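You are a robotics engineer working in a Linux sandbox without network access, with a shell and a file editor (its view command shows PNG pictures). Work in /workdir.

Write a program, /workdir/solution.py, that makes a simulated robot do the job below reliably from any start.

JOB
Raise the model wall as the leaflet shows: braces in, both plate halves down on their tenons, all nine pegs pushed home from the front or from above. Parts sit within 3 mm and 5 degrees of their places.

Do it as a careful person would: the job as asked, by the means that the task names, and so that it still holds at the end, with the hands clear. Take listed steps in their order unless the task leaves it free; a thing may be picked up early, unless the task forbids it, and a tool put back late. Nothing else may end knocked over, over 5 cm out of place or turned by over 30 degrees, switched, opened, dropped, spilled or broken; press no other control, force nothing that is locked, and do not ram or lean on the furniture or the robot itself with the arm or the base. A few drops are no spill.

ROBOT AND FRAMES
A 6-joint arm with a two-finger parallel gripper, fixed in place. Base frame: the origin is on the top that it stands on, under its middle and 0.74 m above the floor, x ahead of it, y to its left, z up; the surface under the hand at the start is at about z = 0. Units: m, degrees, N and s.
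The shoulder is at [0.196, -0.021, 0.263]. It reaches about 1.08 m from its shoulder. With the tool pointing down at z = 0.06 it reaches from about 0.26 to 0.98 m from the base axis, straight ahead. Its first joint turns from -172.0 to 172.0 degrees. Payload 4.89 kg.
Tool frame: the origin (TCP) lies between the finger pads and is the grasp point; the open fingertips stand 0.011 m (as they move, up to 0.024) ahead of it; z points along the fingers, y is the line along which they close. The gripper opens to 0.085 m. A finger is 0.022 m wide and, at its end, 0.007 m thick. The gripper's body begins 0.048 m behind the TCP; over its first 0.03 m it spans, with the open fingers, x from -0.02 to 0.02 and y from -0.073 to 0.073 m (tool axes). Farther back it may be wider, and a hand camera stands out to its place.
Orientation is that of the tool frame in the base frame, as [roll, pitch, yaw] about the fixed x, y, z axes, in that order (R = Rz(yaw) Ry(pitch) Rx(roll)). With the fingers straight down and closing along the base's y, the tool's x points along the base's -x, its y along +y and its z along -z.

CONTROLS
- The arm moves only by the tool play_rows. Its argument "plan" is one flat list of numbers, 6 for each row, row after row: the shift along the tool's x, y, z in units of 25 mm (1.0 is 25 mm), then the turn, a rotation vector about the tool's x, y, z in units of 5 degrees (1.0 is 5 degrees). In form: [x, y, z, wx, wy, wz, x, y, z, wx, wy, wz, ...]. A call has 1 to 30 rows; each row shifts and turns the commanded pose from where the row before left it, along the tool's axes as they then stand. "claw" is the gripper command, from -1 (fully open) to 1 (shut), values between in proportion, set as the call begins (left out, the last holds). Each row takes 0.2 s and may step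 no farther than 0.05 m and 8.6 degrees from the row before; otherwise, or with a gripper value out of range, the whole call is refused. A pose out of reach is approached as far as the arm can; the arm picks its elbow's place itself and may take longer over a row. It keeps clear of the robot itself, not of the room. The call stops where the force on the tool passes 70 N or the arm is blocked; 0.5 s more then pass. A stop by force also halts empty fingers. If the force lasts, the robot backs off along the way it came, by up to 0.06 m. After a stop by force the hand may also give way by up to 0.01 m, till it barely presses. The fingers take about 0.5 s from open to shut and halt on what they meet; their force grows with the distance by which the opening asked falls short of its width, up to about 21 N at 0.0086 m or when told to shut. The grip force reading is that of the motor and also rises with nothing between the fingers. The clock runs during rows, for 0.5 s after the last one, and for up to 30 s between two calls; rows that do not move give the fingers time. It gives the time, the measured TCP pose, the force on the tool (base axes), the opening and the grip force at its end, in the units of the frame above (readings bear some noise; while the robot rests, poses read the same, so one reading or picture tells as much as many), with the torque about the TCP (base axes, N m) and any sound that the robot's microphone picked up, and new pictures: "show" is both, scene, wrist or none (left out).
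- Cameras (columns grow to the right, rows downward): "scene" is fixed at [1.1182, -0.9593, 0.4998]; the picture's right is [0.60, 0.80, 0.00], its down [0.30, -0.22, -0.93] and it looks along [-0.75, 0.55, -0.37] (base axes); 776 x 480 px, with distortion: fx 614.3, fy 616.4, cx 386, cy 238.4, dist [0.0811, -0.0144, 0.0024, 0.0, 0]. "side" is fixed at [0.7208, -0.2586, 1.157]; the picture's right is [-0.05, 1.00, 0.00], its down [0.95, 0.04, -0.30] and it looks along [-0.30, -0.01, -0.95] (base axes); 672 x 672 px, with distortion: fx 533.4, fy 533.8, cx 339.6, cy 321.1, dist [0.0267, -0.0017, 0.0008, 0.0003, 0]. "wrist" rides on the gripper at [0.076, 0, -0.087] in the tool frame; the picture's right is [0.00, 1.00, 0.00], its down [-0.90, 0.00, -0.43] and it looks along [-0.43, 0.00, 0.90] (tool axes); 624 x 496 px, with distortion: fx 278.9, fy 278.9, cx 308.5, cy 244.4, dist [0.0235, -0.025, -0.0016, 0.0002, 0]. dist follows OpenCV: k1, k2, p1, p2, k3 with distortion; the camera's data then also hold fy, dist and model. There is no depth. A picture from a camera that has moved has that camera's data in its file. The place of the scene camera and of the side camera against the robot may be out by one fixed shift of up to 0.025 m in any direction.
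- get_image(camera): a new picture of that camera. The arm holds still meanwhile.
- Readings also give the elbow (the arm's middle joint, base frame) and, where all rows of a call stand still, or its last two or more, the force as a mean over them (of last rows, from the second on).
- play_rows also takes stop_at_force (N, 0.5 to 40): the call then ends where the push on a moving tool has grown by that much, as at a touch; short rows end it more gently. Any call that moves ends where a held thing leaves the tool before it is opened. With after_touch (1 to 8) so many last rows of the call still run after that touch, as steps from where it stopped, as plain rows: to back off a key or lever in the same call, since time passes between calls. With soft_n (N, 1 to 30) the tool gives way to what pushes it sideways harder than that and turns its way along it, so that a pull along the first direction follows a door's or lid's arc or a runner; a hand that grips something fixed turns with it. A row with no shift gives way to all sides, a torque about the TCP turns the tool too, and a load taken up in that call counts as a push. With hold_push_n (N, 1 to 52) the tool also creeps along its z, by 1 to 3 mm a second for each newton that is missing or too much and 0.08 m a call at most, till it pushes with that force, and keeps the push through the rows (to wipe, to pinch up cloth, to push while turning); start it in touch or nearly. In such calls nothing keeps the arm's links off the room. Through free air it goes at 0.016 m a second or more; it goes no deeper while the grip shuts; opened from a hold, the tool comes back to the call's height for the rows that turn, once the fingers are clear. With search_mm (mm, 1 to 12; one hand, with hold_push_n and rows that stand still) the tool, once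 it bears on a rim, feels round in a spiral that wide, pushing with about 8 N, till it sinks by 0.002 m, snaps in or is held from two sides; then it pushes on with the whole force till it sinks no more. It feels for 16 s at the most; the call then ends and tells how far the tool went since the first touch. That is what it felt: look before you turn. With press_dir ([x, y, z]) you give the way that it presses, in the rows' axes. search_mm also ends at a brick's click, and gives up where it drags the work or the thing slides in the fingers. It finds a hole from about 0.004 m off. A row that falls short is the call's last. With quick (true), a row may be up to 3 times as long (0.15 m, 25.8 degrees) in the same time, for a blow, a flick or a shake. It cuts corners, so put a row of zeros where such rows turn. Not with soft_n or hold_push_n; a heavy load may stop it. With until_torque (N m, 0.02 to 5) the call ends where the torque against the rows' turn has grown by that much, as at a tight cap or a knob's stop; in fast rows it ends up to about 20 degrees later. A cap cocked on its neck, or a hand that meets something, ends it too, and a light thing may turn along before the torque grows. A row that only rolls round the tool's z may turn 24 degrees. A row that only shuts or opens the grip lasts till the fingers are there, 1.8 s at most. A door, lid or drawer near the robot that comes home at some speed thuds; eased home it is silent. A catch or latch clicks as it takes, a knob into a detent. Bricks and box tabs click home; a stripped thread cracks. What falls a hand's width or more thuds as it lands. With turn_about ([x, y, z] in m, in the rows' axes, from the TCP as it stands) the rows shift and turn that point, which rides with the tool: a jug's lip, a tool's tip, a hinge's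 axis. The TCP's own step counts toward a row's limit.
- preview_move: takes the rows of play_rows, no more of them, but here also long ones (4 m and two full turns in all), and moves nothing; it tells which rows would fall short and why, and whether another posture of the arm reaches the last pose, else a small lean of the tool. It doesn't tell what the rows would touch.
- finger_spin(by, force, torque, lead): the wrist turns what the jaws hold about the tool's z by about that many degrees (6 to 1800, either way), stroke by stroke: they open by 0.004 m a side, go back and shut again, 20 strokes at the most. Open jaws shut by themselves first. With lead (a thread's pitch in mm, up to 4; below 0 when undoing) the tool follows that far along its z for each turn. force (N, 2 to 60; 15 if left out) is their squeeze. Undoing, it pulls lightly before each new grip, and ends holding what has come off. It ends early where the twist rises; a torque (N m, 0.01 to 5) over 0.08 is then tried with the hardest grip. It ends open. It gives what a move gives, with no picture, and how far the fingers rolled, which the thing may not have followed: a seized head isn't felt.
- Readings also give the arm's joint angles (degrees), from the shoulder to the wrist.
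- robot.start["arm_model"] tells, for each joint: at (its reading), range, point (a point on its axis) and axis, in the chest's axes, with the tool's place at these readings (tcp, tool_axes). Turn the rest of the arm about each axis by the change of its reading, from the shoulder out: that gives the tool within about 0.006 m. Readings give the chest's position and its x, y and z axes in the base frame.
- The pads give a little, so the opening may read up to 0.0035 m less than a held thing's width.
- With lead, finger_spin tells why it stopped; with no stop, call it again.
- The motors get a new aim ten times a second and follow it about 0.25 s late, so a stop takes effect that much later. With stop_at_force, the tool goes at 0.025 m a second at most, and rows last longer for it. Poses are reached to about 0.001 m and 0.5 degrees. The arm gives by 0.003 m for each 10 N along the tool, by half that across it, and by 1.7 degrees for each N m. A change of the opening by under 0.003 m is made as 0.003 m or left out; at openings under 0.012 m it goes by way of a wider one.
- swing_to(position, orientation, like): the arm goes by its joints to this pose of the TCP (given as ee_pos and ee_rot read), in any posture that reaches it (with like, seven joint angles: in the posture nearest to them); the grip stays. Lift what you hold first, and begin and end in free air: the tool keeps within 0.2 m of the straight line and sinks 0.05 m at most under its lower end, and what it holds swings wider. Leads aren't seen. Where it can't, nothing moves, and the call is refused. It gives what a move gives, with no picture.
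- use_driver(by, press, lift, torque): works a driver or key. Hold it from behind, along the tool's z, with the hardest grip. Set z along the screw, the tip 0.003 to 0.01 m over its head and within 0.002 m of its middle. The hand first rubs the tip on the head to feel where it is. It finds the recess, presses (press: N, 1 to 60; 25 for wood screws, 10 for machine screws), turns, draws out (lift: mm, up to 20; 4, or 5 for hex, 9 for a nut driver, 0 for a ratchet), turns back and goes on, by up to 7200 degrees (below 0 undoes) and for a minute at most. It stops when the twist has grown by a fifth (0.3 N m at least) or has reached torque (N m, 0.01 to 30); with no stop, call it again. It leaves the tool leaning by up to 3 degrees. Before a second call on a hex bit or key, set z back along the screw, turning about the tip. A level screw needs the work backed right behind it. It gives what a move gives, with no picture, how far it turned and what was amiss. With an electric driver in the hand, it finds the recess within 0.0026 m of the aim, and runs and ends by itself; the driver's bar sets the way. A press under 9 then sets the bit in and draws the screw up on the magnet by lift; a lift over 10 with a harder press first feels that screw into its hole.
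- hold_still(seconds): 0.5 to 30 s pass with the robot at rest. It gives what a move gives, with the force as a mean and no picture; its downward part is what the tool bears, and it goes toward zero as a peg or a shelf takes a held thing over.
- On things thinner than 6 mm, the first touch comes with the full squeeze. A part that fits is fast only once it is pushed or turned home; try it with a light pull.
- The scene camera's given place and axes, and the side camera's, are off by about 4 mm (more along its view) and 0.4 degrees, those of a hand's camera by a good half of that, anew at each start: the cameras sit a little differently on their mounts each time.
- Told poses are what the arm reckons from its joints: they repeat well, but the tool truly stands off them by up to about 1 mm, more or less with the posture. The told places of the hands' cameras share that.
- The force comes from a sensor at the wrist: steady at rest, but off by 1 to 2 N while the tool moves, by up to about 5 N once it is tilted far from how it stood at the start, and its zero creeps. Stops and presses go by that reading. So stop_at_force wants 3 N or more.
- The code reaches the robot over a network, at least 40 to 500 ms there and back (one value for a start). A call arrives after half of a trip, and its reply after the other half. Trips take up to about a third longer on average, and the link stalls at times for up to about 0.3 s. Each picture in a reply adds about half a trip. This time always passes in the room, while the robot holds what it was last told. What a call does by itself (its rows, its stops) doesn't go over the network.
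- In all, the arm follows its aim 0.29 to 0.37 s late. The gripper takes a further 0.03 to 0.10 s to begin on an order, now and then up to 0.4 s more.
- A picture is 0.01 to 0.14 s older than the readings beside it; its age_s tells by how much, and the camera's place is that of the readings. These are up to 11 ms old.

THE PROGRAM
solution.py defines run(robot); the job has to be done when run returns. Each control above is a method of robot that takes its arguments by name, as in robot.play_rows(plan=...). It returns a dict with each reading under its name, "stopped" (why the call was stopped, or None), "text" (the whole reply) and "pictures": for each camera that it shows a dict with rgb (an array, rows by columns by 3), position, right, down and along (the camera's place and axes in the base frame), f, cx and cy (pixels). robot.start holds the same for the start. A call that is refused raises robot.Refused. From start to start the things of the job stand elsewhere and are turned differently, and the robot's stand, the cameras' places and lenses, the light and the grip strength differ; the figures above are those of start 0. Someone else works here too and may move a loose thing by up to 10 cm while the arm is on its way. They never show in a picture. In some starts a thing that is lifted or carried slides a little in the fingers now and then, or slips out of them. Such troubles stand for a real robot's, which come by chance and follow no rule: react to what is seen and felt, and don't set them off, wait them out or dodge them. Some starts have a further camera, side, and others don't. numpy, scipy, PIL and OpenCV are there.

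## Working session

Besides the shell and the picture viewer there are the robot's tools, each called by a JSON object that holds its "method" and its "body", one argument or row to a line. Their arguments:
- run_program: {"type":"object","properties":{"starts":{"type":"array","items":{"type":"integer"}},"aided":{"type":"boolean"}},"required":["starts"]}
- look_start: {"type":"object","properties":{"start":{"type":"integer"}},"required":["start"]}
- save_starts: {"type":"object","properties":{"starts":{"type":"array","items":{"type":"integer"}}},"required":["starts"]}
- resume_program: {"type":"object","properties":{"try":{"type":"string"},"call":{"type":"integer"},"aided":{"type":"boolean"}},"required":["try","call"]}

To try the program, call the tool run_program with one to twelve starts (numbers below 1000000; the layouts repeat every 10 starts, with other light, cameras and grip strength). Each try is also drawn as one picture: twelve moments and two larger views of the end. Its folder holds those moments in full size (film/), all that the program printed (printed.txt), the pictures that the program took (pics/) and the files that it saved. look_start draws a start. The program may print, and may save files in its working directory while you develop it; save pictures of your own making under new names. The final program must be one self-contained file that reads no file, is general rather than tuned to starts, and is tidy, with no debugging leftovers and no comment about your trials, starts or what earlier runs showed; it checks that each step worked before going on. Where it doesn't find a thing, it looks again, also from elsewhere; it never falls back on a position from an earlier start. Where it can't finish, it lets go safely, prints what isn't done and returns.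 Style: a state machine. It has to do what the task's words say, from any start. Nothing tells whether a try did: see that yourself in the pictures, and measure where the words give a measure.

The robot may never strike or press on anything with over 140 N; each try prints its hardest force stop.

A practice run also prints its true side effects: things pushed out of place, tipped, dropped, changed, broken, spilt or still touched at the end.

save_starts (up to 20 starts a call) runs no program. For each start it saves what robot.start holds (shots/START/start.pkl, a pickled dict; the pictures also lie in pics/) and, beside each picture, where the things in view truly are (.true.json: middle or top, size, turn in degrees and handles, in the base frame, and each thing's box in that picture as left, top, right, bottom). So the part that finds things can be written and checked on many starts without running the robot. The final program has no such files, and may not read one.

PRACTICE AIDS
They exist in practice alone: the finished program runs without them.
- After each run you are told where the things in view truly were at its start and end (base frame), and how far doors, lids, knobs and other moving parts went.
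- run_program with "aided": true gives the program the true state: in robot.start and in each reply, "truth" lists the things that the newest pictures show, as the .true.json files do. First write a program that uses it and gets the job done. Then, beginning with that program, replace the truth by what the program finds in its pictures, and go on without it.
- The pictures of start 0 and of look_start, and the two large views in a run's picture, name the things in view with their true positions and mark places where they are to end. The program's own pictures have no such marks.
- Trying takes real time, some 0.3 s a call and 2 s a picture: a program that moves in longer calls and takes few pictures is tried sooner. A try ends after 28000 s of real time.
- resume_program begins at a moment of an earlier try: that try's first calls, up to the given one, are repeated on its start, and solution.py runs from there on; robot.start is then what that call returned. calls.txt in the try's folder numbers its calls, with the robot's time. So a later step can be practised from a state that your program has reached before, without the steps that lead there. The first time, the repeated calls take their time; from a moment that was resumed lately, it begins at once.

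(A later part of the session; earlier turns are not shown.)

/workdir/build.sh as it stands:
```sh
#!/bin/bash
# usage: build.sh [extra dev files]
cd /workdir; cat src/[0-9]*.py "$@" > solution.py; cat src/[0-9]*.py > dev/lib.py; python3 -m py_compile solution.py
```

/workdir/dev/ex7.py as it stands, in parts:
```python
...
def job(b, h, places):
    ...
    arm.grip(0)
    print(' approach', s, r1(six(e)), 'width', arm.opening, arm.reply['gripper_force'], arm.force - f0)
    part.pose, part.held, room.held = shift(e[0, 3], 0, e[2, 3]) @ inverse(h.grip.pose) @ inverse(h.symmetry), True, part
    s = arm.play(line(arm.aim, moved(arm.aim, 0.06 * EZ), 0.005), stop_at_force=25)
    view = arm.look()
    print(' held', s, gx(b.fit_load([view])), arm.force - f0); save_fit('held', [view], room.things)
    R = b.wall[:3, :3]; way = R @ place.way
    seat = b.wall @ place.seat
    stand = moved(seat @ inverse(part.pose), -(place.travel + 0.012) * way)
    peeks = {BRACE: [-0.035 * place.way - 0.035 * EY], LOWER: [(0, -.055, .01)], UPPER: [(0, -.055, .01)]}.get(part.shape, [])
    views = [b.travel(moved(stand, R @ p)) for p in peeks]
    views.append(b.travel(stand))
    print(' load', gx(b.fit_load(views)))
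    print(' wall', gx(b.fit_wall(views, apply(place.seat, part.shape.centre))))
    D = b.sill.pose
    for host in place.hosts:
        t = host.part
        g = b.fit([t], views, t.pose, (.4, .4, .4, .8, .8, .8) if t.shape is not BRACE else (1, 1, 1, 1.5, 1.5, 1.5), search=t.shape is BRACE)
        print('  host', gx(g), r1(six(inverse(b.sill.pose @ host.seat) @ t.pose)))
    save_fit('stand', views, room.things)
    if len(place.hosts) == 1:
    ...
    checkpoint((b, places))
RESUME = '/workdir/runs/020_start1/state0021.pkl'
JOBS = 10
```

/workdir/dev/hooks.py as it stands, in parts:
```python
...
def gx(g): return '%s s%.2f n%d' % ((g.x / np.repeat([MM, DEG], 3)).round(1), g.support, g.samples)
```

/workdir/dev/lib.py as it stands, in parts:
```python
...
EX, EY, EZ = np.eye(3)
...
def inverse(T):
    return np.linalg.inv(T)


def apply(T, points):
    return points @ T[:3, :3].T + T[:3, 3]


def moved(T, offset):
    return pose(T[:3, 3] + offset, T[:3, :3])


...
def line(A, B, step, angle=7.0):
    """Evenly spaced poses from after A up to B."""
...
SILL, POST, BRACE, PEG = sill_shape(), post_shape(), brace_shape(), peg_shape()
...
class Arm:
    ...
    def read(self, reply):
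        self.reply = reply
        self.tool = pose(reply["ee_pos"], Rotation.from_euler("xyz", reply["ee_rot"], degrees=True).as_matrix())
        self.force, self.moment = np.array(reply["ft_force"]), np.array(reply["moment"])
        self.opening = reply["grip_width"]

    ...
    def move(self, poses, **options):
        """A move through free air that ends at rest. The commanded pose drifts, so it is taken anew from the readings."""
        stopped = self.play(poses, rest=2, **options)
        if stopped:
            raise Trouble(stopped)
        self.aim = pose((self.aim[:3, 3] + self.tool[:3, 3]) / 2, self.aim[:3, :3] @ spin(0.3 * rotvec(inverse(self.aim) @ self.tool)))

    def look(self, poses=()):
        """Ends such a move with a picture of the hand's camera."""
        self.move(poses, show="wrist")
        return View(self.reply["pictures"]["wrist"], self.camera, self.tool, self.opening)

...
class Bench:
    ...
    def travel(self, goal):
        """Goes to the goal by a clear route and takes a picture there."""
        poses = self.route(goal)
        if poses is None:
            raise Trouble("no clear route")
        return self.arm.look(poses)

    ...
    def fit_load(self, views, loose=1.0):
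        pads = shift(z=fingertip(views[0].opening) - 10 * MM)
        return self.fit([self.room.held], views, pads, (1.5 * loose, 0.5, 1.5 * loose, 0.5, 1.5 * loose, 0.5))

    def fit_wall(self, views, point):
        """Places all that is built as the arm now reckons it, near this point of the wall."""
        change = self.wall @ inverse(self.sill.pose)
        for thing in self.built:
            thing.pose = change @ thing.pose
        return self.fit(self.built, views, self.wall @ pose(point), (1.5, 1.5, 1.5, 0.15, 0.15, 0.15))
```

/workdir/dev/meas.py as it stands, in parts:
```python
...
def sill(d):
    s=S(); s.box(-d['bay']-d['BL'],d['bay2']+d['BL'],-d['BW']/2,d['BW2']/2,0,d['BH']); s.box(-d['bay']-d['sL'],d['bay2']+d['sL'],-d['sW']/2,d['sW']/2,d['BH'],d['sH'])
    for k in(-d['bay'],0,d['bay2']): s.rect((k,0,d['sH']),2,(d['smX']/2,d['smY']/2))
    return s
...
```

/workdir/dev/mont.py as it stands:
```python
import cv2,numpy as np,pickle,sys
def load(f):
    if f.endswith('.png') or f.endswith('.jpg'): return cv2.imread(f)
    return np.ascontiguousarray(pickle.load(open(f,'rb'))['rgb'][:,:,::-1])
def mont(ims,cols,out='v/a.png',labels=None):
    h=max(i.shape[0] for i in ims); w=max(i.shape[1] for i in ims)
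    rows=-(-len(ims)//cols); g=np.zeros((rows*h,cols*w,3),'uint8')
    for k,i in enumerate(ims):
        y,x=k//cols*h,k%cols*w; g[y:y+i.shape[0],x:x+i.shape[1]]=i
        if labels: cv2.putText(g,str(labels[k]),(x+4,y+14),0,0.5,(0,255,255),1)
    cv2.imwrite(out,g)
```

```bash
cd /workdir && cat src/50_kinematics.py src/60_room.py src/65_plan.py
```

```text
# ---------------------------------------------------------------- the arm's kinematics

class Kinematics:
    """The six-joint arm with its elbow up, built from the model that the robot tells."""

    def __init__(self, start):
        model = start["arm_model"]
        used = [k for k, (low, high) in enumerate(model["range"]) if high > low]
        self.used = used
        self.limits = np.array(model["range"], float)[used] * DEG
        q = np.array(model["at"], float)[used] * DEG
        point = np.array(model["point"], float)[used] + start["chest position"]
        normal = np.array([-np.sin(q[0]), np.cos(q[0]), 0])
        tool_z = np.array(model["tool_axes"], float)[2]
        tcp = np.array(model["tcp"]) + start["chest position"]

        def length(a, b):
            return np.linalg.norm(np.cross(b - a, normal))

        self.base = point[0]
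        self.upper_arm, self.forearm = length(point[1], point[2]), length(point[2], point[3])
        self.hand = (tcp - point[4]) @ tool_z
        wrist = tcp - self.hand * tool_z
        self.wrist_link, self.offset = length(point[3], wrist), (wrist - self.base) @ normal

    def joints(self, reading):
        return np.array(reading["joint angles"], float)[self.used] * DEG

    def frames(self, q):
        """The shoulder's axis, the elbow, the first wrist joint, the wrist's centre and the tool's pose."""
        radial = np.array([np.cos(q[0]), np.sin(q[0]), 0])
        normal = np.array([-radial[1], radial[0], 0])
        elbow = self.base + self.upper_arm * (np.sin(q[1]) * radial + np.cos(q[1]) * EZ)
        first = elbow + self.forearm * (np.sin(q[1] + q[2]) * radial + np.cos(q[1] + q[2]) * EZ)
        pitch = q[1] + q[2] - q[3]
        link = np.cos(pitch) * radial - np.sin(pitch) * EZ
        down = -np.sin(pitch) * radial - np.cos(pitch) * EZ
        wrist = first + self.offset * normal + self.wrist_link * link
        z = np.sin(q[4]) * down + np.cos(q[4]) * normal
        side = np.sin(q[4]) * normal - np.cos(q[4]) * down
        x = -np.cos(q[5]) * link + np.sin(q[5]) * side
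        y = np.cos(q[5]) * side + np.sin(q[5]) * link
        return normal, elbow, first, wrist, pose(wrist + self.hand * z, np.column_stack([x, y, z]))

    def tool(self, q):
        return self.frames(q)[-1]

    def solve(self, T):
        """The joint angles for a pose of the tool, or None."""
        x, y, z = T[:3, :3].T
        wrist = T[:3, 3] - self.hand * z - self.base
        distance = np.hypot(wrist[0], wrist[1])
        if distance < self.offset + 0.03:
            return None
        q0 = np.arctan2(wrist[1], wrist[0]) - np.arcsin(self.offset / distance)
        radial = np.array([np.cos(q0), np.sin(q0), 0])
        q4 = np.arccos(np.clip(z[1] * radial[0] - z[0] * radial[1], -1, 1))
        pitch = np.arctan2(-z @ radial, -z[2])
        link = np.cos(pitch) * radial - np.sin(pitch) * EZ
        first = wrist - self.wrist_link * link
        out, up = first @ radial, first[2]
        cosine = (out ** 2 + up ** 2 - self.upper_arm ** 2 - self.forearm ** 2) / (2 * self.upper_arm * self.forearm)
        if abs(cosine) > 1:
            return None
        q2 = np.arccos(cosine)
        q1 = np.arctan2(out, up) - np.arctan2(self.forearm * np.sin(q2), self.upper_arm + self.forearm * cosine)
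        return np.array([q0, q1, q2, q1 + q2 - pitch, q4, np.arctan2(y @ link, -x @ link)])

    def slack(self, q):
        """Degrees left to the nearest joint limit, stretched elbow or straight wrist."""
        return min((q - self.limits[:, 0]).min(), (self.limits[:, 1] - q).min(),
                   q[2] - 16 * DEG, q[4] - 14 * DEG, 166 * DEG - q[4]) / DEG


# ---------------------------------------------------------------- clearances and routes

STAND = Shape([box(-130, 160, -280, 120, 0, 105), box(-140, -40, -230, -130, 105, 1200)], step=8 * MM)
# All the room behind the wall's left half that the leaning leaflet may take up (the wall's frame).
LEAFLET = Shape([[box(-580, 10, 125, 450, 0, 0)[0], box(-580, 10, 270, 450, 0, 290)[1]]], step=8 * MM)


def gripper_shape(opening, cache={}):
    key = round(opening / (0.5 * MM))
    if key not in cache:
        hulls = [hull_planes(np.reshape(s, (-1, 3)) * MM) for s in hand_solids(opening) + FITTINGS]
        cache[key] = hand_points(opening), hulls
    return cache[key]


def capsule(a, b, radius):
    count = 2 + int(np.linalg.norm(b - a) / 0.03)
    return np.column_stack([np.linspace(a, b, count), np.full(count, radius)])


def spacing(a, b):
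    """The least distance from points or spheres to spheres."""
    return (np.linalg.norm(a[:, None, :3] - b[:, :3], axis=2) - a[:, 3:].sum(1, keepdims=True) - b[:, 3]).min()


class Room:
    """All that is known to stand about, and the ways through it."""

    FAR = 0.04
    LEVEL = -3 * MM  # The arm may reckon the bench's top to be this low.

    def __init__(self, kinematics):
        self.kinematics = kinematics
        self.things, self.held = [], None
        self.fixtures = [Thing(STAND, pose())]

    def links(self, q):
        """Rows of spheres: the column with the shoulder, the upper arm, elbow, forearm, the wrist's two links and the flange."""
        normal, elbow, first, wrist, tool = self.kinematics.frames(q)
        base, z = self.kinematics.base, tool[:3, 2]
        second = first + self.kinematics.offset * normal
        return [np.vstack([capsule(base - 0.12 * EZ, base + 0.02 * EZ, 0.065), capsule(base, base + 0.158 * normal, 0.062)]),
                capsule(base + 0.138 * normal, elbow + 0.138 * normal, 0.055), capsule(elbow + 0.02 * normal, elbow + 0.15 * normal, 0.06),
                capsule(elbow + 0.007 * normal, first + 0.007 * normal, 0.042), capsule(first - 0.015 * normal, second, 0.042),
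                capsule(second - 0.1 * (wrist - second), wrist, 0.042), capsule(wrist - 0.02 * z, wrist + 0.08 * z, 0.042)]

    def own_room(self, links, hand):
        """How far the arm is from where it refuses to come any nearer to itself."""
        column, upper_arm, _, forearm, wrist, _, flange = links
        return min(spacing(hand, column) - 0.034, spacing(hand, upper_arm) - 0.034, spacing(wrist, column) - 0.046,
                   spacing(flange, forearm) - 0.022, self.gap(wrist[:, :3], self.fixtures[:1], wrist[:, 3]) - 0.023)

    def gap(self, points, others, radii=0.0):
        """The least distance from points (or spheres) to the other things, up to FAR."""
        least = self.FAR
        radii = np.broadcast_to(radii, len(points))
        for other in others:
            local = apply(inverse(other.pose), points)
            outside = np.linalg.norm(np.maximum(np.abs(local - other.shape.centre) - other.shape.half, 0), axis=1)
            near = outside - radii < least
            if near.any():
                least = min(least, (np.maximum(other.shape.depth(local[near]), np.where(outside[near] > 0, outside[near], -1))
                                    - radii[near]).min())
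        return least

    def hand_gap(self, tool, opening, others):
        points, hulls = gripper_shape(opening)
        points = apply(tool, points)
        others = [o for o in others if np.linalg.norm(o.centre - tool[:3, 3]) < o.shape.radius + 0.22]
        least = min(self.gap(points, others), points[:, 2].min() - self.LEVEL)
        if others and least < 0.02:
            local = apply(inverse(tool), np.vstack([apply(o.pose, o.shape.outline) for o in others]))
            local = local[(np.abs(local[:, :2]).max(1) < 0.11) & (local[:, 2] < 0.045)]
            for hull in hulls if len(local) else ():
                least = min(least, max((local @ hull[:, :3].T + hull[:, 3]).max(1).min(), least - 0.005))
        return least

    def load_gap(self, tool, load, others):
        T = load.at(tool)
        points = apply(T, load.shape.outline)
        others = [o for o in others if np.linalg.norm(o.centre - apply(T, load.shape.centre)) < o.shape.radius + load.shape.radius + self.FAR]
        least = min(self.gap(points, others), points[:, 2].min() - self.LEVEL)
        if others:
            least = min(least, self.gap(np.vstack([apply(o.pose, o.shape.outline) for o in others]), [Thing(load.shape, T)]))
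        return least

    def clearance(self, tool, opening, load=None, ignore=()):
        """How near the arm, the hand and its load come to anything; far below zero if out of reach."""
        q = self.kinematics.solve(tool)
        if q is None or self.kinematics.slack(q) < 1:
            return -1.0
        others = [t for t in self.things + self.fixtures if not t.held and t not in ignore]
        links = self.links(q)
        moving = np.vstack(links)[6:]
        least = min(self.gap(moving[:, :3], others, moving[:, 3]) + 0.005, (moving[:, 2] - moving[:, 3]).min(),
                    3 * self.own_room(links, apply(tool, gripper_shape(opening)[0][::6])), self.hand_gap(tool, opening, others))
        if load:
            least = min(least, self.load_gap(tool, load, others), spacing(apply(load.at(tool), load.shape.outline[::3]), np.vstack(links[:6])))
        return least

    def sweep(self, A, B):
        """Poses from after A up to B, with the joints turning evenly."""
        a, b = self.kinematics.solve(A), self.kinematics.solve(B)
        if a is None or b is None:
            return None
        count = 1
        while True:
            poses = [self.kinematics.tool(a + s * (b - a)) for s in np.linspace(0, 1, count + 1)]
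            steps = np.array([apart(P, Q) for P, Q in zip(poses, poses[1:])]).max(0) / (0.04, 7.8)
            if steps.max() <= 1:
                return poses[1:]
            count = max(count + 1, int(count * steps.max()))

    def routes(self, A, B, opening, margin=0.02):
        """Clear ways from A to B: out along the fingers and up, across by the joints, and in again."""
        known = {}

        def clearance(T):
            key = np.round(T, 4).tobytes()
            if key not in known:
                known[key] = self.clearance(T, opening, self.held)
            return known[key]

        def leg(end):
            """The ways out from an end, each clear as far as that end allows."""
            for back, up in itertools.product((0, 0.06, 0.13), (0, 0.05, 0.11, 0.19, 0.28)):
                behind = end @ shift(z=-back)
                poses = (line(end, behind, 0.02) if back else []) + (line(behind, moved(behind, up * EZ), 0.03) if up else [])
                yield back + up, [end] + poses

        def clear(poses, ends):
            for T in poses[len(poses) // 2:] + poses[:len(poses) // 2]:
                need = min([margin] + [clearance(E) - 0.002 + 0.1 * apart(T, E)[0] for E in ends])
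                if clearance(T) < need:
                    return False
            return True

        if clearance(B) < 0:
            return
        ways = sorted(itertools.product(leg(A), leg(B)), key=lambda way: way[0][0] + way[1][0])
        for (_, out), (_, back_in) in ways:
            if clear(out, [A]) and clear(back_in, [B]):
                across = self.sweep(out[-1], back_in[-1])
                if across and clear(across + [pose((P[:3, 3] + Q[:3, 3]) / 2, Q[:3, :3]) for P, Q in zip(across, across[1:])], [A, B]):
                    yield out[1:] + across[:-1] + back_in[::-1]


# ---------------------------------------------------------------- the leaflet's steps and the grips

class Place:
    """A part's seat in the wall's frame, the way in, how deep that is, and the places that take it."""

    def __init__(self, name, shape, seat, way, travel, hosts=()):
        self.name, self.shape, self.seat = name, shape, seat
        self.way, self.travel, self.hosts = way, travel * MM, hosts
        self.part, self.home, self.failures = None, False, 0


def leaflet():
    """The places, in the order of the leaflet's steps."""
    shoulder = SILL_TOP + POST_HEIGHT
    posts = [Place(f"{name} post", POST, shift(x * MM, 0, SILL_TOP * MM), -EZ, 26)
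             for name, x in zip(("left", "middle", "right"), POSTS_X)]
    braces = []
    for number, (k, side) in enumerate(((0, 1), (1, -1), (1, 1), (2, -1)), 1):
        centre = np.array([POSTS_X[k] + side * (POST_WIDTH + BRACE_RUN) / 2, 0, shoulder - BRACE_RUN / 2]) * MM
        seat = pose(centre, axes(side * EY, side * EX + EZ))
        braces.append(Place(f"brace {number}", BRACE, seat, -side * EX, 18.5, [posts[k]]))
    lower = Place("lower plate half", LOWER, shift(z=shoulder * MM), -EZ, 21, posts[:2] + braces[:2])
    upper = Place("upper plate half", UPPER, shift(z=shoulder * MM), -EZ, 21, posts[2:] + braces[2:] + [lower])
    holes = [(upper, (s * LAP_PEG_X, 0, PLATE_HEIGHT), EZ) for s in (-1, 1)]
    holes += [(plate, (x, -HALF_DEPTH, PEG_HOLE_Z), -EY) for plate, row in ((lower, LOWER_HOLES_X), (upper, UPPER_HOLES_X)) for x in row]
    pegs = [Place(f"peg {number}", PEG, plate.seat @ pose(np.array(mouth) * MM, axes(out, EX)), -out, PEG_SHANK, [plate])
            for number, (plate, mouth, out) in enumerate(holes, 1)]
    return posts + braces + [lower, upper] + pegs


class Grip:
    """The tool's pose in a part's frame, the width held, and how much less it is liked than the best.

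    With a roll, the hand leans sideways to take the part, which then turns to lie flat on the pads.
    """

    def __init__(self, centre, z, x, depth, width, cost, roll=0):
        self.width, self.cost = width * MM, cost
        middle, back = pose(np.array(centre) * MM, axes(z, x)), shift(z=depth * MM - fingertip(self.width))
        self.pose, self.taking = middle @ back, middle @ turn(EX, roll) @ back


def leaning(z, towards, degrees):
    return np.cos(degrees * DEG) * np.array(z) + np.sin(degrees * DEG) * np.array(towards)


def post_grips():
    for side, lean, height in itertools.product((EX, -EX, EY, -EY), (45, 37, 53, 30, 60, 22), (70, 55, 90, 110)):
        # No deeper than keeps the post's edge off the fingers' links.
        depth = min(10, 45 - (20 if side[0] else 22) / np.cos(lean * DEG) - 13 * np.tan(lean * DEG))
        yield Grip((0, 0, height), leaning(-side, -EZ, lean), -EZ, depth, 44 if side[0] else 40,
                   abs(lean - 42) / 15 + abs(height - 70) / 15 + max(0, -depth) / 12)


def brace_grips():
    for face, end, along, roll in itertools.product((1, -1), (1, -1), (0, 6, -6, 12, -12), (0, 7, -7, 14, -14)):
        yield Grip((along, 0, 0), -face * EZ, end * EX, 6.5 - abs(roll) * 0.28, 21, abs(along) / 12 + abs(roll) / 5, roll)


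def plate_grips(balance):
    for end, offset, lean in itertools.product((1, -1), (0, -12, 12, -25, 25), (0, 15, -15, 30, -30)):
        yield Grip((balance + offset, 0, PLATE_HEIGHT), leaning(-EZ, EX, lean), end * EX, 30, 44, abs(offset) / 8 + abs(lean) / 15)


def peg_grips():
    for angle, (lean, cost) in itertools.product(range(0, 360, 45), ((0, 0), (-12, 0.3), (-24, 1), (-33, 2), (12, 2), (24, 4))):
        side = leaning(EX, EY, angle)
        yield Grip((0, 0, PEG_HEAD - 8), leaning(-EZ, side, lean), side, 6.5 - abs(lean) / 9, 12.8, cost)


GRIPS = {POST: list(post_grips()), BRACE: list(brace_grips()), PEG: list(peg_grips()),
         LOWER: list(plate_grips(-119)), UPPER: list(plate_grips(128))}
SYMMETRIES = {POST: [np.eye(4), turn(EZ, 180)], BRACE: [np.eye(4), turn(EY, 180)], LOWER: [np.eye(4)], UPPER: [np.eye(4)],
              PEG: [turn(EZ, angle) for angle in range(0, 360, 45)]}

JAW_ROOMS = {14 * MM: 0, 9 * MM: 0.4, 5.5 * MM: 1.2}  # How much wider than a part the jaws may open, and the cost.


class Handling:
    """One way to bring a part to a place."""

    def __init__(self, place, part, grip, opening, symmetry, cost):
        self.place, self.part, self.grip, self.opening = place, part, grip, opening
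        self.symmetry, self.cost = symmetry, cost


class Planner:
    """Chooses which part goes where next, and how it is held."""

    def __init__(self, room, wall):
        self.room, self.wall = room, wall

    def difficulty(self, poses, opening, part):
        """A cost for working at these poses: infinite if one is blocked, and high if they are cramped."""
        cost, kinematics = 0.0, self.room.kinematics
        for tool in poses:
            clearance = self.room.clearance(tool, opening, ignore=[part])
            if clearance < 1 * MM:
                return np.inf
            slack = kinematics.slack(kinematics.solve(tool))
            cost = max(cost, max(0, 1 - clearance / (8 * MM)) + 4 * max(0, 1 - slack / 12) ** 2 + 0.6 * max(0, 1 - slack / 30))
        return cost

    def picking(self, part, grip):
        """The cost of taking the part by this grip, and how far to open for it."""
        tool = part.pose @ grip.taking
        lowest = apply(tool, gripper_shape(grip.width)[0])[:, 2].min() - apply(part.pose, part.shape.corners)[:, 2].min()
        options = [(np.inf, 0.0)]
        for room, cost in JAW_ROOMS.items():
            opening = grip.width + room
            if tool[2, 2] < -0.4 and lowest > 1 * MM and cost < min(options)[0] and self.room.hand_gap(tool, opening, [part]) > 0.5 * MM:
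                options.append((cost + self.difficulty([tool, tool @ shift(z=-0.06), moved(tool, 0.06 * EZ)], opening, part), opening))
        return min(options)

    def placing(self, place, part, tool_in_part, width):
        tool = self.wall @ place.seat @ tool_in_part
        before = moved(tool, -(place.travel + 0.012) * self.wall[:3, :3] @ place.way)
        return self.difficulty([tool, before, tool @ shift(z=-0.05)], width + 7 * MM, part)

    def best(self, place, parts):
        """The best way to bring one of these parts to the place, or None."""
        best, bound, placings = None, np.inf, {}
        for grip, part in itertools.product(sorted(GRIPS[place.shape], key=lambda g: g.cost), parts):
            cost = grip.cost + 1.5 * part.misses.count(grip)
            picking, opening = self.picking(part, grip) if cost < bound else (np.inf, 0)
            cost += picking
            for symmetry in SYMMETRIES[place.shape]:
                if cost < bound:
                    key = (np.round(symmetry @ grip.pose, 4) + 0.0).tobytes()
                    if key not in placings:
                        placings[key] = self.placing(place, part, symmetry @ grip.pose, grip.width)
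                    if cost + placings[key] < bound:
                        bound = cost + placings[key]
                        best = Handling(place, part, grip, opening, symmetry, bound)
        return best

    def first(self, places, parts):
        """The handling to begin with so that the other parts can still be fetched and set."""
        known = {}

        def outlook(places, parts):
            if not places or not parts:
                return 0.0, None
            if (places, parts) not in known:
                options = [(1e4, None)]
                for place, part in itertools.product(places, parts):
                    handling = self.best(place, [part])
                    if handling:
                        lying, part.pose = part.pose, self.wall @ place.seat
                        options.append((handling.cost ** 2 + outlook(places - {place}, parts - {part})[0] * 0.99, handling))
                        part.pose = lying
                known[places, parts] = min(options, key=lambda option: option[0])
            return known[places, parts]

        return outlook(frozenset(places), frozenset(parts))[1]
```

```bash
cd /workdir && cat src/70_arm.py src/80_bench.py; cat dev/util.py dev/showfit.py
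```

```text
# ---------------------------------------------------------------- the arm

class Trouble(Exception):
    """A step didn't go as planned."""


class Arm:
    """Moves the tool through poses, and keeps what the robot last told."""

    def __init__(self, robot):
        self.robot = robot
        self.kinematics = Kinematics(robot.start)
        self.read(robot.start)
        self.aim = self.tool
        self.camera = HandCamera(inverse(self.tool) @ camera_pose(robot.start["pictures"]["wrist"]))

    def read(self, reply):
        self.reply = reply
        self.tool = pose(reply["ee_pos"], Rotation.from_euler("xyz", reply["ee_rot"], degrees=True).as_matrix())
        self.force, self.moment = np.array(reply["ft_force"]), np.array(reply["moment"])
        self.opening = reply["grip_width"]

    def rows(self, poses):
        steps = [inverse(A) @ B for A, B in zip([self.aim] + poses, poses)]
        return [float(v) for step in steps for v in np.append(step[:3, 3] / 0.025, rotvec(step) / DEG / 5)]

    def can_follow(self, poses):
        """Asks the robot whether it would get through these poses."""
        some = poses[::-1][::1 + (len(poses) - 1) // 30][::-1]
        try:
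            return not self.robot.preview_move(plan=self.rows(some)).get("would fall short")
        except self.robot.Refused:
            return False

    def play(self, poses, rest=0, **options):
        """Runs through the poses; returns why the robot stopped short, if it did."""
        poses = list(poses)
        poses += [poses[-1] if poses else self.aim] * rest
        for first in range(0, len(poses), 30):
            chunk, last = poses[first:first + 30], first + 30 >= len(poses)
            self.read(self.robot.play_rows(plan=self.rows(chunk), **{k: v for k, v in options.items() if last or k != "show"}))
            if self.reply["stopped"] or "out of reach" in self.reply["text"]:
                self.aim = self.nearest([self.aim] + chunk)
                return self.reply["stopped"] or "out of reach"
            self.aim = chunk[-1]
        return None

    def nearest(self, poses):
        """The pose on a path that the tool has got to."""
        fine = [T for A, B in zip(poses, poses[1:]) for T in [A] + line(A, B, 0.3 * MM, 0.2)]
        best = min(fine, key=lambda T: np.dot(apart(T, self.tool), (1, 0.002)))
        return best if np.dot(apart(best, self.tool), (1, 0.002)) < 0.01 else self.tool

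    def grip(self, opening):
        """Sets the fingers to an opening; 0 is the hardest grip."""
        claw = np.interp(opening, (0, 7.9 * MM, 47.2 * MM, 71.9 * MM, FULL_OPENING), (1, 0.8, -0.1, -0.7, -1))
        self.play([], rest=5, claw=float(claw))

    def move(self, poses, **options):
        """A move through free air that ends at rest. The commanded pose drifts, so it is taken anew from the readings."""
        stopped = self.play(poses, rest=2, **options)
        if stopped:
            raise Trouble(stopped)
        self.aim = pose((self.aim[:3, 3] + self.tool[:3, 3]) / 2, self.aim[:3, :3] @ spin(0.3 * rotvec(inverse(self.aim) @ self.tool)))

    def look(self, poses=()):
        """Ends such a move with a picture of the hand's camera."""
        self.move(poses, show="wrist")
        return View(self.reply["pictures"]["wrist"], self.camera, self.tool, self.opening)

    def settle(self, goal, point, way):
        """Brings a point that rides with the tool to where the goal has it, closely in all but the given direction."""
        for attempt in range(4):
            self.move(line(self.aim, goal, 0.012, 4))
            miss = apply(self.tool, point) - apply(goal, point)
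            if np.linalg.norm(np.cross(miss, way)) < 0.5 * MM and apart(self.tool, goal)[1] < 0.5:
                break
            # The arm ignores very small steps, so it comes again from farther off.
            self.play([moved(self.aim, -2 * MM * way) @ turn(EX, 0.5)], rest=1)

# ---------------------------------------------------------------- looking about and getting about

BENCH = (-0.66, 0.64, -0.36, 0.3)


class Bench:
    """The arm in the room: it travels, looks, and keeps the room's things up to date."""

    def __init__(self, robot):
        self.arm = Arm(robot)
        self.room = Room(self.arm.kinematics)
        self.sill = self.block = None

    def route(self, goal):
        routes = itertools.islice(self.room.routes(self.arm.aim, goal, self.arm.opening), 12)
        return next(filter(self.arm.can_follow, routes), None)

    def travel(self, goal):
        """Goes to the goal by a clear route and takes a picture there."""
        poses = self.route(goal)
        if poses is None:
            raise Trouble("no clear route")
        return self.arm.look(poses)

    def viewpoints(self, target, distance, sight, heading):
        """Poses of the tool that show the target, with their cost.

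        The camera should look along sight, with its picture's bottom towards heading (None: any way).
        """
        kinematics = self.arm.kinematics
        here = kinematics.joints(self.arm.reply)
        outward = unit((target - kinematics.base) * (1, 1, 0))
        upright = axes(sight, (outward if heading is None else heading) - 0.3 * EZ)
        leans = [(0, 0)] + [(size, way) for size in (12, 25, 40) for way in range(0, 360, 60)]
        for (size, way), roll, farther in itertools.product(leans, (0, 20, -20, 45, -45, 90, -90, 135, -135), (1, 1.25)):
            frame = pose(target, upright) @ turn(leaning(EX, EY, way), size) @ turn(EZ, roll - 90)
            tool = frame @ shift(z=-distance * farther) @ turn(EX, -14) @ inverse(self.arm.camera.mount)
            q = kinematics.solve(tool)
            if q is not None and kinematics.slack(q) > 8:
                yield size / 12 + abs(roll) / (200 if heading is None else 25) + 8 * (farther - 1) + np.abs(q - here).max(), tool

    def view(self, target, distance, sight=-EZ, heading=None):
        """A picture of the target from the best place that the arm can get to."""
        options = sorted(self.viewpoints(target, distance, unit(sight), heading), key=lambda option: option[0])
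        clear = (tool for _, tool in options if self.room.clearance(tool, self.arm.opening, self.room.held) > 0.025)
        for tool in itertools.islice(clear, 6):
            poses = self.route(tool)
            if poses is not None:
                return self.arm.look(poses)
        raise Trouble("no place to look from")

    def wall_view(self, point, distance, sight=-EZ, heading=-EY):
        """The same, with all of it given in the wall's frame."""
        wall = self.sill.pose
        return self.view(apply(wall, np.array(point)), distance, wall[:3, :3] @ sight,
                         None if heading is None else wall[:3, :3] @ heading)

    def find_sill(self):
        arm, base = self.arm, self.arm.kinematics.base
        arm.play(line(arm.aim, moved(arm.aim, max(0.0, 0.42 - arm.aim[2, 3]) * EZ), 0.04), claw=-1.0)
        for bearing in (-20, 20, -55, 55, 0, -85, 90):
            target = base * (1, 1, 0) + 0.4 * leaning(EX, EY, bearing)
            view = self.view(target, 0.58, heading=unit(target - base))
            found = Finder([view], [], pose(target), (-0.45, 0.45, -0.45, 0.45), 5 * MM).find(SILL)
            if found and view.sees(apply(found[0].pose, SILL.outline), ()).mean() > 0.8:
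                self.sill = found[0]
                self.room.things = [self.sill]
                self.room.fixtures.append(Thing(LEAFLET, self.sill.pose))
                return view
        raise Trouble("the sill is nowhere to be seen")

    def calibrate(self):
        """Finds where the camera truly sits, from views of the sill from all sides."""
        stations = [(-0.12, EX * 0.6, -EX), (-0.1, EY * 0.7, -EY), (-0.08, -EX * 0.6, EX), (0.0, -EY * 0.3, -EY), (0.1, EY * 0.5, -EX)]
        views = [self.wall_view((x, 0, 0.04), 0.26, slant - EZ, heading) for x, slant, heading in stations]
        guess = calibrate(self.sill, views)
        if guess.support < 0.6:
            raise Trouble("the sill doesn't look as it should")
        return views

    def sweep(self):
        return [self.wall_view((x, -0.05, 0), 0.48) for x in (0.4, 0.12, -0.16, -0.44)]

    def survey(self):
        """Finds the sill, calibrates the camera and finds the loose parts."""
        self.find_sill()
        near, far = self.calibrate(), self.sweep()
        finder = Finder(far, [self.sill], self.sill.pose, BENCH, 3 * MM)
        for shape, count in ((BLOCK, 1), (POST, 3), (BRACE, 4), (LOWER, 1), (UPPER, 1)):
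            self.room.things += finder.find(shape, count)
        guesses = [Guess([thing], pose(thing.centre), (2, 2, 1.5, 0.3, 0.3, 1)) for thing in self.room.things]
        refine(guesses, near + far, self.room.things, farthest=0.7, play=0.3 * MM, free_mount=True)
        self.wall, self.built = self.sill.pose, [self.sill]
        self.block = [thing for thing in self.room.things if thing.shape is BLOCK][0]
        self.room.things += [Thing(PEG, self.block.pose @ pose(np.array([i, j, 0]) * BLOCK_PITCH * MM + BLOCK_TOP * MM * EZ))
                             for i, j in itertools.product((-1, 0, 1), repeat=2)]

    def fit(self, things, views, frame, spread, search=True):
        guess = Guess(things, frame, spread)
        if search:
            scan(guess, views, self.room.things)
        refine([guess], views, self.room.things, farthest=0.35)
        return guess

    def fit_load(self, views, loose=1.0):
        pads = shift(z=fingertip(views[0].opening) - 10 * MM)
        return self.fit([self.room.held], views, pads, (1.5 * loose, 0.5, 1.5 * loose, 0.5, 1.5 * loose, 0.5))

    def fit_wall(self, views, point):
        """Places all that is built as the arm now reckons it, near this point of the wall."""
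        change = self.wall @ inverse(self.sill.pose)
        for thing in self.built:
            thing.pose = change @ thing.pose
        return self.fit(self.built, views, self.wall @ pose(point), (1.5, 1.5, 1.5, 0.15, 0.15, 0.15))

import sys,time,pickle,json,glob,os; sys.path.insert(0,'/workdir/dev')
from lib import *
from mont import mont
np.set_printoptions(precision=3,suppress=True,linewidth=200)
def from_truth(t):
    c=np.array(t['centre'],float); y=t['yaw']; n=t['name']
    if n=='model post': return Thing(POST,pose(c)@turn(EZ,y)@turn(EY,90)@shift(0,0,-.0695))
    if n=='knee brace': return Thing(BRACE,pose(c)@turn(EZ,y)@shift(0,.005,0))
    if n.startswith('lower'): return Thing(LOWER,pose((c[0],c[1],0))@turn(EZ,y)@shift(.0985,0,0))
    if n.startswith('upper'): return Thing(UPPER,pose((c[0],c[1],0))@turn(EZ,y)@shift(-.1085,0,0))
    return Thing(PEG,pose((c[0],c[1],.05))@turn(EZ,y))
def overlay(view,things,scale=2,crop=None,farthest=2):
    im=np.ascontiguousarray(view.image[:,:,::-1].astype(np.uint8))
    x0,y0,x1,y1=crop or (0,0,im.shape[1],im.shape[0])
    im=cv2.resize(im[y0:y1,x0:x1],None,fx=scale,fy=scale,interpolation=cv2.INTER_CUBIC)
    for t in things:
        e=Edges(t,view,things,farthest)
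        if e.count:
            for p in view.project(apply(t.at(view.tool),e.point)):
                q=((p-(x0,y0)+0.5)*scale-0.5)
                cv2.circle(im,(int(round(q[0]*8)),int(round(q[1]*8))),5,(255,0,255) if t.held else (0,255,0),-1,cv2.LINE_AA,3)
    return im
def load_views(run,numbers=None,calibrated=True):
    files=sorted(glob.glob(f'/workdir/runs/{run}/view*.pkl'))
    if numbers is not None: files=[f'/workdir/runs/{run}/view{k:03d}.pkl' for k in numbers]
    ds=[pickle.load(open(f,'rb')) for f in files]
    cam=HandCamera(ds[-1]['mount'])
    return [View(d['picture'],cam,d['tool'] if 'tool' in d else camera_pose(d['picture'])@inverse(d['told']),d['opening']) for d in ds]
def six(T): return np.concatenate([T[:3,3]/MM,rotvec(T)/DEG])
def rpy(T): return np.concatenate([T[:3,3]/MM,Rotation.from_matrix(T[:3,:3]).as_euler('xyz',degrees=True)])
SH=[SILL, BLOCK, LOWER, UPPER, POST, BRACE, PEG]
def why(room,tool,opening,ignore=(),load=None):
    K=room.kinematics; q=K.solve(tool)
    if q is None: return 'no ik'
    others=[t for t in room.things+room.fixtures if not t.held and t not in ignore]; m=np.vstack(room.links(q))[6:]
    names={SILL:'sill',BLOCK:'block',LOWER:'lower',UPPER:'upper',POST:'post',BRACE:'brace',PEG:'peg',STAND:'stand',LEAFLET:'leaflet'}
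    r=[(room.gap(m[:,:3],[o],m[:,3])+.005,'arm-'+names[o.shape]) for o in others]+[(room.hand_gap(tool,opening,[o]),'hand-'+names[o.shape]) for o in others]
    if load: r+=[(room.load_gap(tool,load,[o]),'load-'+names[o.shape]) for o in others]
    r+=[(room.own_room(room.links(q),apply(tool,gripper_shape(opening)[0][::6])),'self')]
    r.sort(); return np.round(q/DEG).astype(int).tolist(),round(room.clearance(tool,opening,load,ignore)*1e3,1),[(round(a*1e3,1),b) for a,b in r[:2]]
import lib as _lib
def load_state(path):
    G=vars(_lib); reg=[SILL, BLOCK, LOWER, UPPER, POST, BRACE, PEG, STAND, LEAFLET] + [g for s in (POST, BRACE, PEG, LOWER, UPPER) for g in GRIPS[s]]
    class U(pickle.Unpickler):
        def persistent_load(s,k): return None if k=='robot' else G[k[4:]] if isinstance(k,str) else reg[k]
    return U(open(path,'rb')).load()
def residuals(thing,view,things,farthest=.35,least=4):
    e=Edges(thing,view,things,farthest)
    if not e.count: return
    pts,grad,miss,clear=e.match(3)
    T=thing.at(view.tool); g=grad@T[:3,:3]
    key=[tuple(np.round(np.concatenate([p-t*(p@t),t])*[1e3,1e3,1e3,1,1,1],1)) for p,t in zip(e.point,[thing.shape.tangent[np.flatnonzero((thing.shape.point==p).all(1))[0]] for p in e.point])]
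    for k in sorted(set(key)):
        m=np.array([x==k for x in key])&(clear>.2)
        if m.sum()>=least:
            gm=g[m].mean(0); d=np.median(miss[m])
            print('  at',np.round(e.point[m].mean(0)*1e3,1),'t',np.array(k[3:]),'n',m.sum(),'rim' if e.rim[m][0] else 'crease' if e.crease[m][0] else 'sil','px %.2f sd %.2f'%(d,miss[m].std()),'mm',np.round(gm/(gm@gm)*d*1e3,2))
from util import *
def load_fit(run,f):
    nums,things=pickle.load(open(f,'rb'))
    vs=load_views(run,nums)
    return vs,[Thing(SH[k],T,h) for k,T,h in things]
if __name__=='__main__':
    run=sys.argv[1]; ims=[]
    for pat in sys.argv[2:]:
        for f in sorted(glob.glob(f'/workdir/runs/{run}/fit{pat}*.pkl')):
            vs,things=load_fit(run,f)
            ims+=[overlay(v,things,1.3,farthest=.4) for v in vs]
    while len(ims)%2: ims.append(ims[0]*0)
    cv2.imwrite('/workdir/v/a.png',np.vstack([np.hstack(ims[i:i+2]) for i in range(0,len(ims),2)]))
```

```bash
cd /workdir && ls runs/021_start1 | head -80 && cat runs/021_start1/printed.txt | head -30 && tail -20 runs/021_start1/calls.txt | cut -c1-200
```

```text
calls.txt
film
film.png
fit000_lying.pkl
fit001_held.pkl
fit003_lying.pkl
fit004_held.pkl
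fit005_stand.pkl
fit006_in.pkl
fit007_after.pkl
fit008_lying.pkl
fit009_held.pkl
fit010_stand.pkl
fit011_in.pkl
fit012_after.pkl
fit013_lying.pkl
fit014_held.pkl
fit015_stand.pkl
fit016_in.pkl
fit017_after.pkl
fit018_lying.pkl
fit019_held.pkl
fit021_stand.pkl
fit022_in.pkl
fit023_after.pkl
fit024_lying.pkl
fit025_held.pkl
pics
printed.txt
solution.py
state0021.pkl
state0032.pkl
state0057.pkl
state0081.pkl
state0106.pkl
state0134.pkl
view000.pkl
view001.pkl
view002.pkl
view003.pkl
view004.pkl
view005.pkl
view006.pkl
view007.pkl
view008.pkl
view009.pkl
view010.pkl
view011.pkl
view012.pkl
view013.pkl
view014.pkl
view015.pkl
view016.pkl
view017.pkl
view018.pkl
view019.pkl
view020.pkl
view021.pkl
view022.pkl
view023.pkl
view024.pkl
view025.pkl
view026.pkl
right post lying [ 0.   0.4 -0.2  0.  -0.   0.1] s0.97 n288
 approach None [-0.6  0.1  0.5 -0.  -0.1 -0. ] width 0.044 25.9 [ 0.5 -1.1  0.1]
 held None [ 0.2  0.2 -0.2 -0.  -0.2  0.1] s0.96 n154 [ 0.6 -1.2 -1.7]
TROUBLE stopped in row 3: the held thing left the tool; the commanded pose is now the measured one
 refound [0.01 0.   0.02]
right post lying [-0.5  0.5  0.4  0.1 -0.   0. ] s0.96 n288
 approach None [-0.   0.7 -0.4 -0.1  0.3 -0.1] width 0.044 26.0 [-0.6 -0.4  0.5]
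 held None [ 0.4  0.3 -0.3  0.1  0.1 -0. ] s0.97 n154 [ 0.1 -0.2 -1.7]
 load [ 0.1  0.  -0.1 -0.  -0.1  0. ] s0.97 n148
 wall [0.2 0.2 0.3 0.1 0.1 0. ] s0.92 n203
 at entry [ 0.4  0.  28.7] [ 0.1 -0.1  0. ]
    [ 0.4 -0.3  0.3  1.3  0.   9.1] [0.01 0.   0.04] 
    [ 1.  -0.3  0.1  2.7  0.8 22.6] [ 0.03 -0.2   0.02] 
 load [-0.1 -0.  -0.2  0.1  0.2  0.1] s1.00 n118 depth -0.0
 after [-0.6 -0.  -0.  -0.   0.4  0. ] s0.92 n252 [-0.3 -0.2  0.4 -0.1 -0.3  0. ]
left post lying [-0.3  0.7 -0.2  0.1 -0.   0.1] s0.96 n288
 approach None [ 0.2 -0.3  0.3  0.  -0.2  0. ] width 0.044 26.2 [-0.1  0.4  0.1]
 held None [ 0.7  0.3  0.1 -0.  -0.3  0.1] s0.97 n150 [ 0.3  0.1 -1.4]
 load [-0.  -0.   0.1  0.1  0.   0.1] s0.98 n150
 wall [-0.3 -0.  -0.1 -0.2  0.  -0.1] s0.95 n200
 at entry [ 0.2  0.5 28.6] [ 0.1 -0.1 -0.1]
    [-0.3  0.1  0.9  1.2 -0.8  9.9] [0.12 0.21 0.04] 
 load [ 0.   0.  -0.1 -0.1  0.1 -0.1] s0.90 n120 depth 0.9
 after [ 0.2 -0.1 -0.  -0.  -0.2  0.2] s0.87 n252 [ 0.2 -0.   0.9  0.2  0.1  0.2]
middle post lying [-0.1 -0.4 -0.5  0.  -0.   0.1] s0.93 n278
 approach None [-0.1  0.4  0.6 -0.1  0.1  0.1] width 0.044 25.8 [ 0.7 -0.1 -0.4]
 held None [ 0.1  0.2 -0.5  0.3  0.1  0.4] s0.96 n153 [ 0.8 -0.1 -1.7]
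 load [ 0.1 -0.   0.1  0.  -0.   0.1] s0.93 n153
 wall [ 0.9  0.3 -0.3 -0.1  0.4 -0.2] s0.98 n270
 at entry [ 0.7  0.1 29.6] [0.2 0.3 0.2]
125 254.4 s play_rows
126 255.7 s play_rows
127 256.9 s play_rows
128 258.1 s play_rows
129 259.2 s play_rows
130 260.5 s play_rows
131 260.6 s get_image
132 261.9 s play_rows
133 264.0 s play_rows
134 266.2 s play_rows
135 268.4 s play_rows
136 268.8 s preview_move
137 275.6 s play_rows
138 277.6 s play_rows
139 280.9 s play_rows
140 282.9 s play_rows
141 286.2 s play_rows
142 287.4 s play_rows
143 287.9 s preview_move
144 294.6 s play_rows
```

View /workdir/runs/021_start1/film.png

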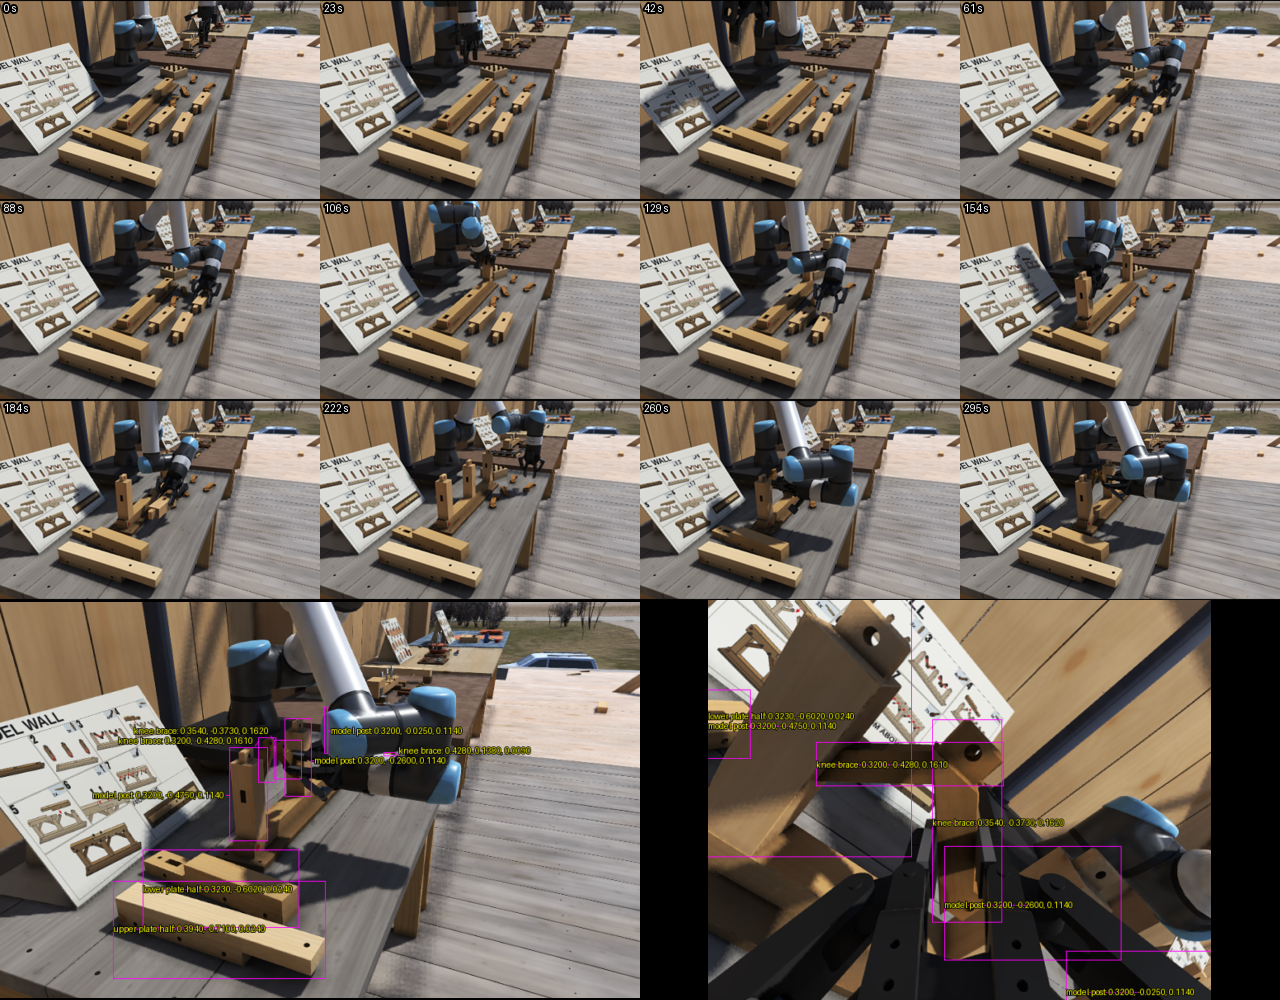

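```bash
cd /workdir && export OMP_NUM_THREADS=1 OPENBLAS_NUM_THREADS=1 && python3 - <<'E'
s=open('dev/ex7.py').read()
s=s.replace("""    stand = moved(seat @ inverse(part.pose), -(place.travel + 0.012) * way)
    peeks = {BRACE: [-0.035 * place.way - 0.035 * EY],""","""    stand = moved(seat @ inverse(part.pose), -(place.travel + (0.012 if part.shape is not BRACE else 0.0035)) * way)
    peeks = {BRACE: [-0.02 * place.way - 0.04 * EY],""")
s=s.replace("""    views.append(b.travel(stand))
    print(' load'""","""    if part.shape is BRACE:
        print(' load', gx(b.fit_load(views)))
        print(' wall', gx(b.fit_wall(views, apply(place.seat, part.shape.centre))))
        stand = moved(b.sill.pose @ place.seat @ inverse(part.pose), -(place.travel + 0.0035) * way)
        arm.move(line(arm.aim, moved(stand, -0.03 * R[:, 1]), 0.01))
        views.append(arm.look(line(arm.aim, stand, 0.006)))
    else:
        views.append(b.travel(stand))
    print(' load'""")
s=s.replace("RESUME = '/workdir/runs/020_start1/state0021.pkl'","RESUME = '/workdir/runs/021_start1/state0134.pkl'").replace("JOBS = 10","JOBS = 8")
open('dev/ex7.py','w').write(s)
E
./build.sh dev/hooks.py dev/ex7.py
```

```text
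(no output)
```

{"method": "resume_program", "body": {
  "try": "runs/021_start1",
  "call": 134
}}

```text
start 1: the program ran to its end; ended at 259 s after 3 calls; force stops 4, the hardest at 192 N; side effects: wm post1 is still touched; picture: runs/022_start1/film.png
truly, at the start (base frame, m): model post middle [0.527, -0.424, 0.02], turned 91.0 degrees; model post middle [0.439, -0.399, 0.02], turned 83.0 degrees; model post middle [0.544, -0.187, 0.02], turned 86.0 degrees; knee brace middle [0.422, -0.207, 0.009], turned 101.0 degrees; knee brace middle [0.433, -0.062, 0.009], turned 116.0 degrees; knee brace middle [0.539, 0.041, 0.009], turned 80.0 degrees; knee brace middle [0.428, 0.138, 0.009], turned 97.0 degrees; lower plate half middle [0.323, -0.602, 0.024], turned 171.0 degrees; upper plate half middle [0.394, -0.71, 0.024], turned 178.0 degrees; headed peg middle [0.31, 0.12, 0.037], turned 65.0 degrees; headed peg middle [0.274, 0.137, 0.037], turned 65.0 degrees; headed peg middle [0.237, 0.154, 0.037], turned 65.0 degrees; headed peg middle [0.327, 0.156, 0.037], turned 65.0 degrees; headed peg middle [0.29, 0.173, 0.037], turned 65.0 degrees; headed peg middle [0.254, 0.19, 0.037], turned 65.0 degrees; headed peg middle [0.344, 0.192, 0.037], turned 65.0 degrees
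truly, at the end (base frame, m): model post middle [0.563, -0.452, 0.02], turned 100.0 degrees; model post middle [0.424, -0.355, 0.02], turned 166.0 degrees; model post middle [0.48, 0.049, 0.022], turned 179.0 degrees; knee brace middle [0.422, -0.207, 0.009], turned 101.0 degrees; knee brace middle [0.436, -0.052, 0.009], turned 121.0 degrees; knee brace middle [0.543, 0.044, 0.009], turned 85.0 degrees; knee brace middle [0.426, 0.148, 0.009], turned 102.0 degrees; lower plate half middle [0.323, -0.602, 0.024], turned 171.0 degrees; upper plate half middle [0.394, -0.71, 0.024], turned 178.0 degrees; headed peg middle [0.31, 0.12, 0.037], turned 65.0 degrees; headed peg middle [0.274, 0.137, 0.037], turned 65.0 degrees; headed peg middle [0.237, 0.154, 0.037], turned 65.0 degrees; headed peg middle [0.327, 0.156, 0.037], turned 65.0 degrees; headed peg middle [0.29, 0.173, 0.037], turned 65.0 degrees; headed peg middle [0.254, 0.19, 0.037], turned 65.0 degrees; headed peg middle [0.344, 0.192, 0.037], turned 65.0 degrees
TROUBLE stopped in row 26: the force on the tool passed its limit at 81 N (the readings are from after the stop); the commanded pose is now the measured one
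```

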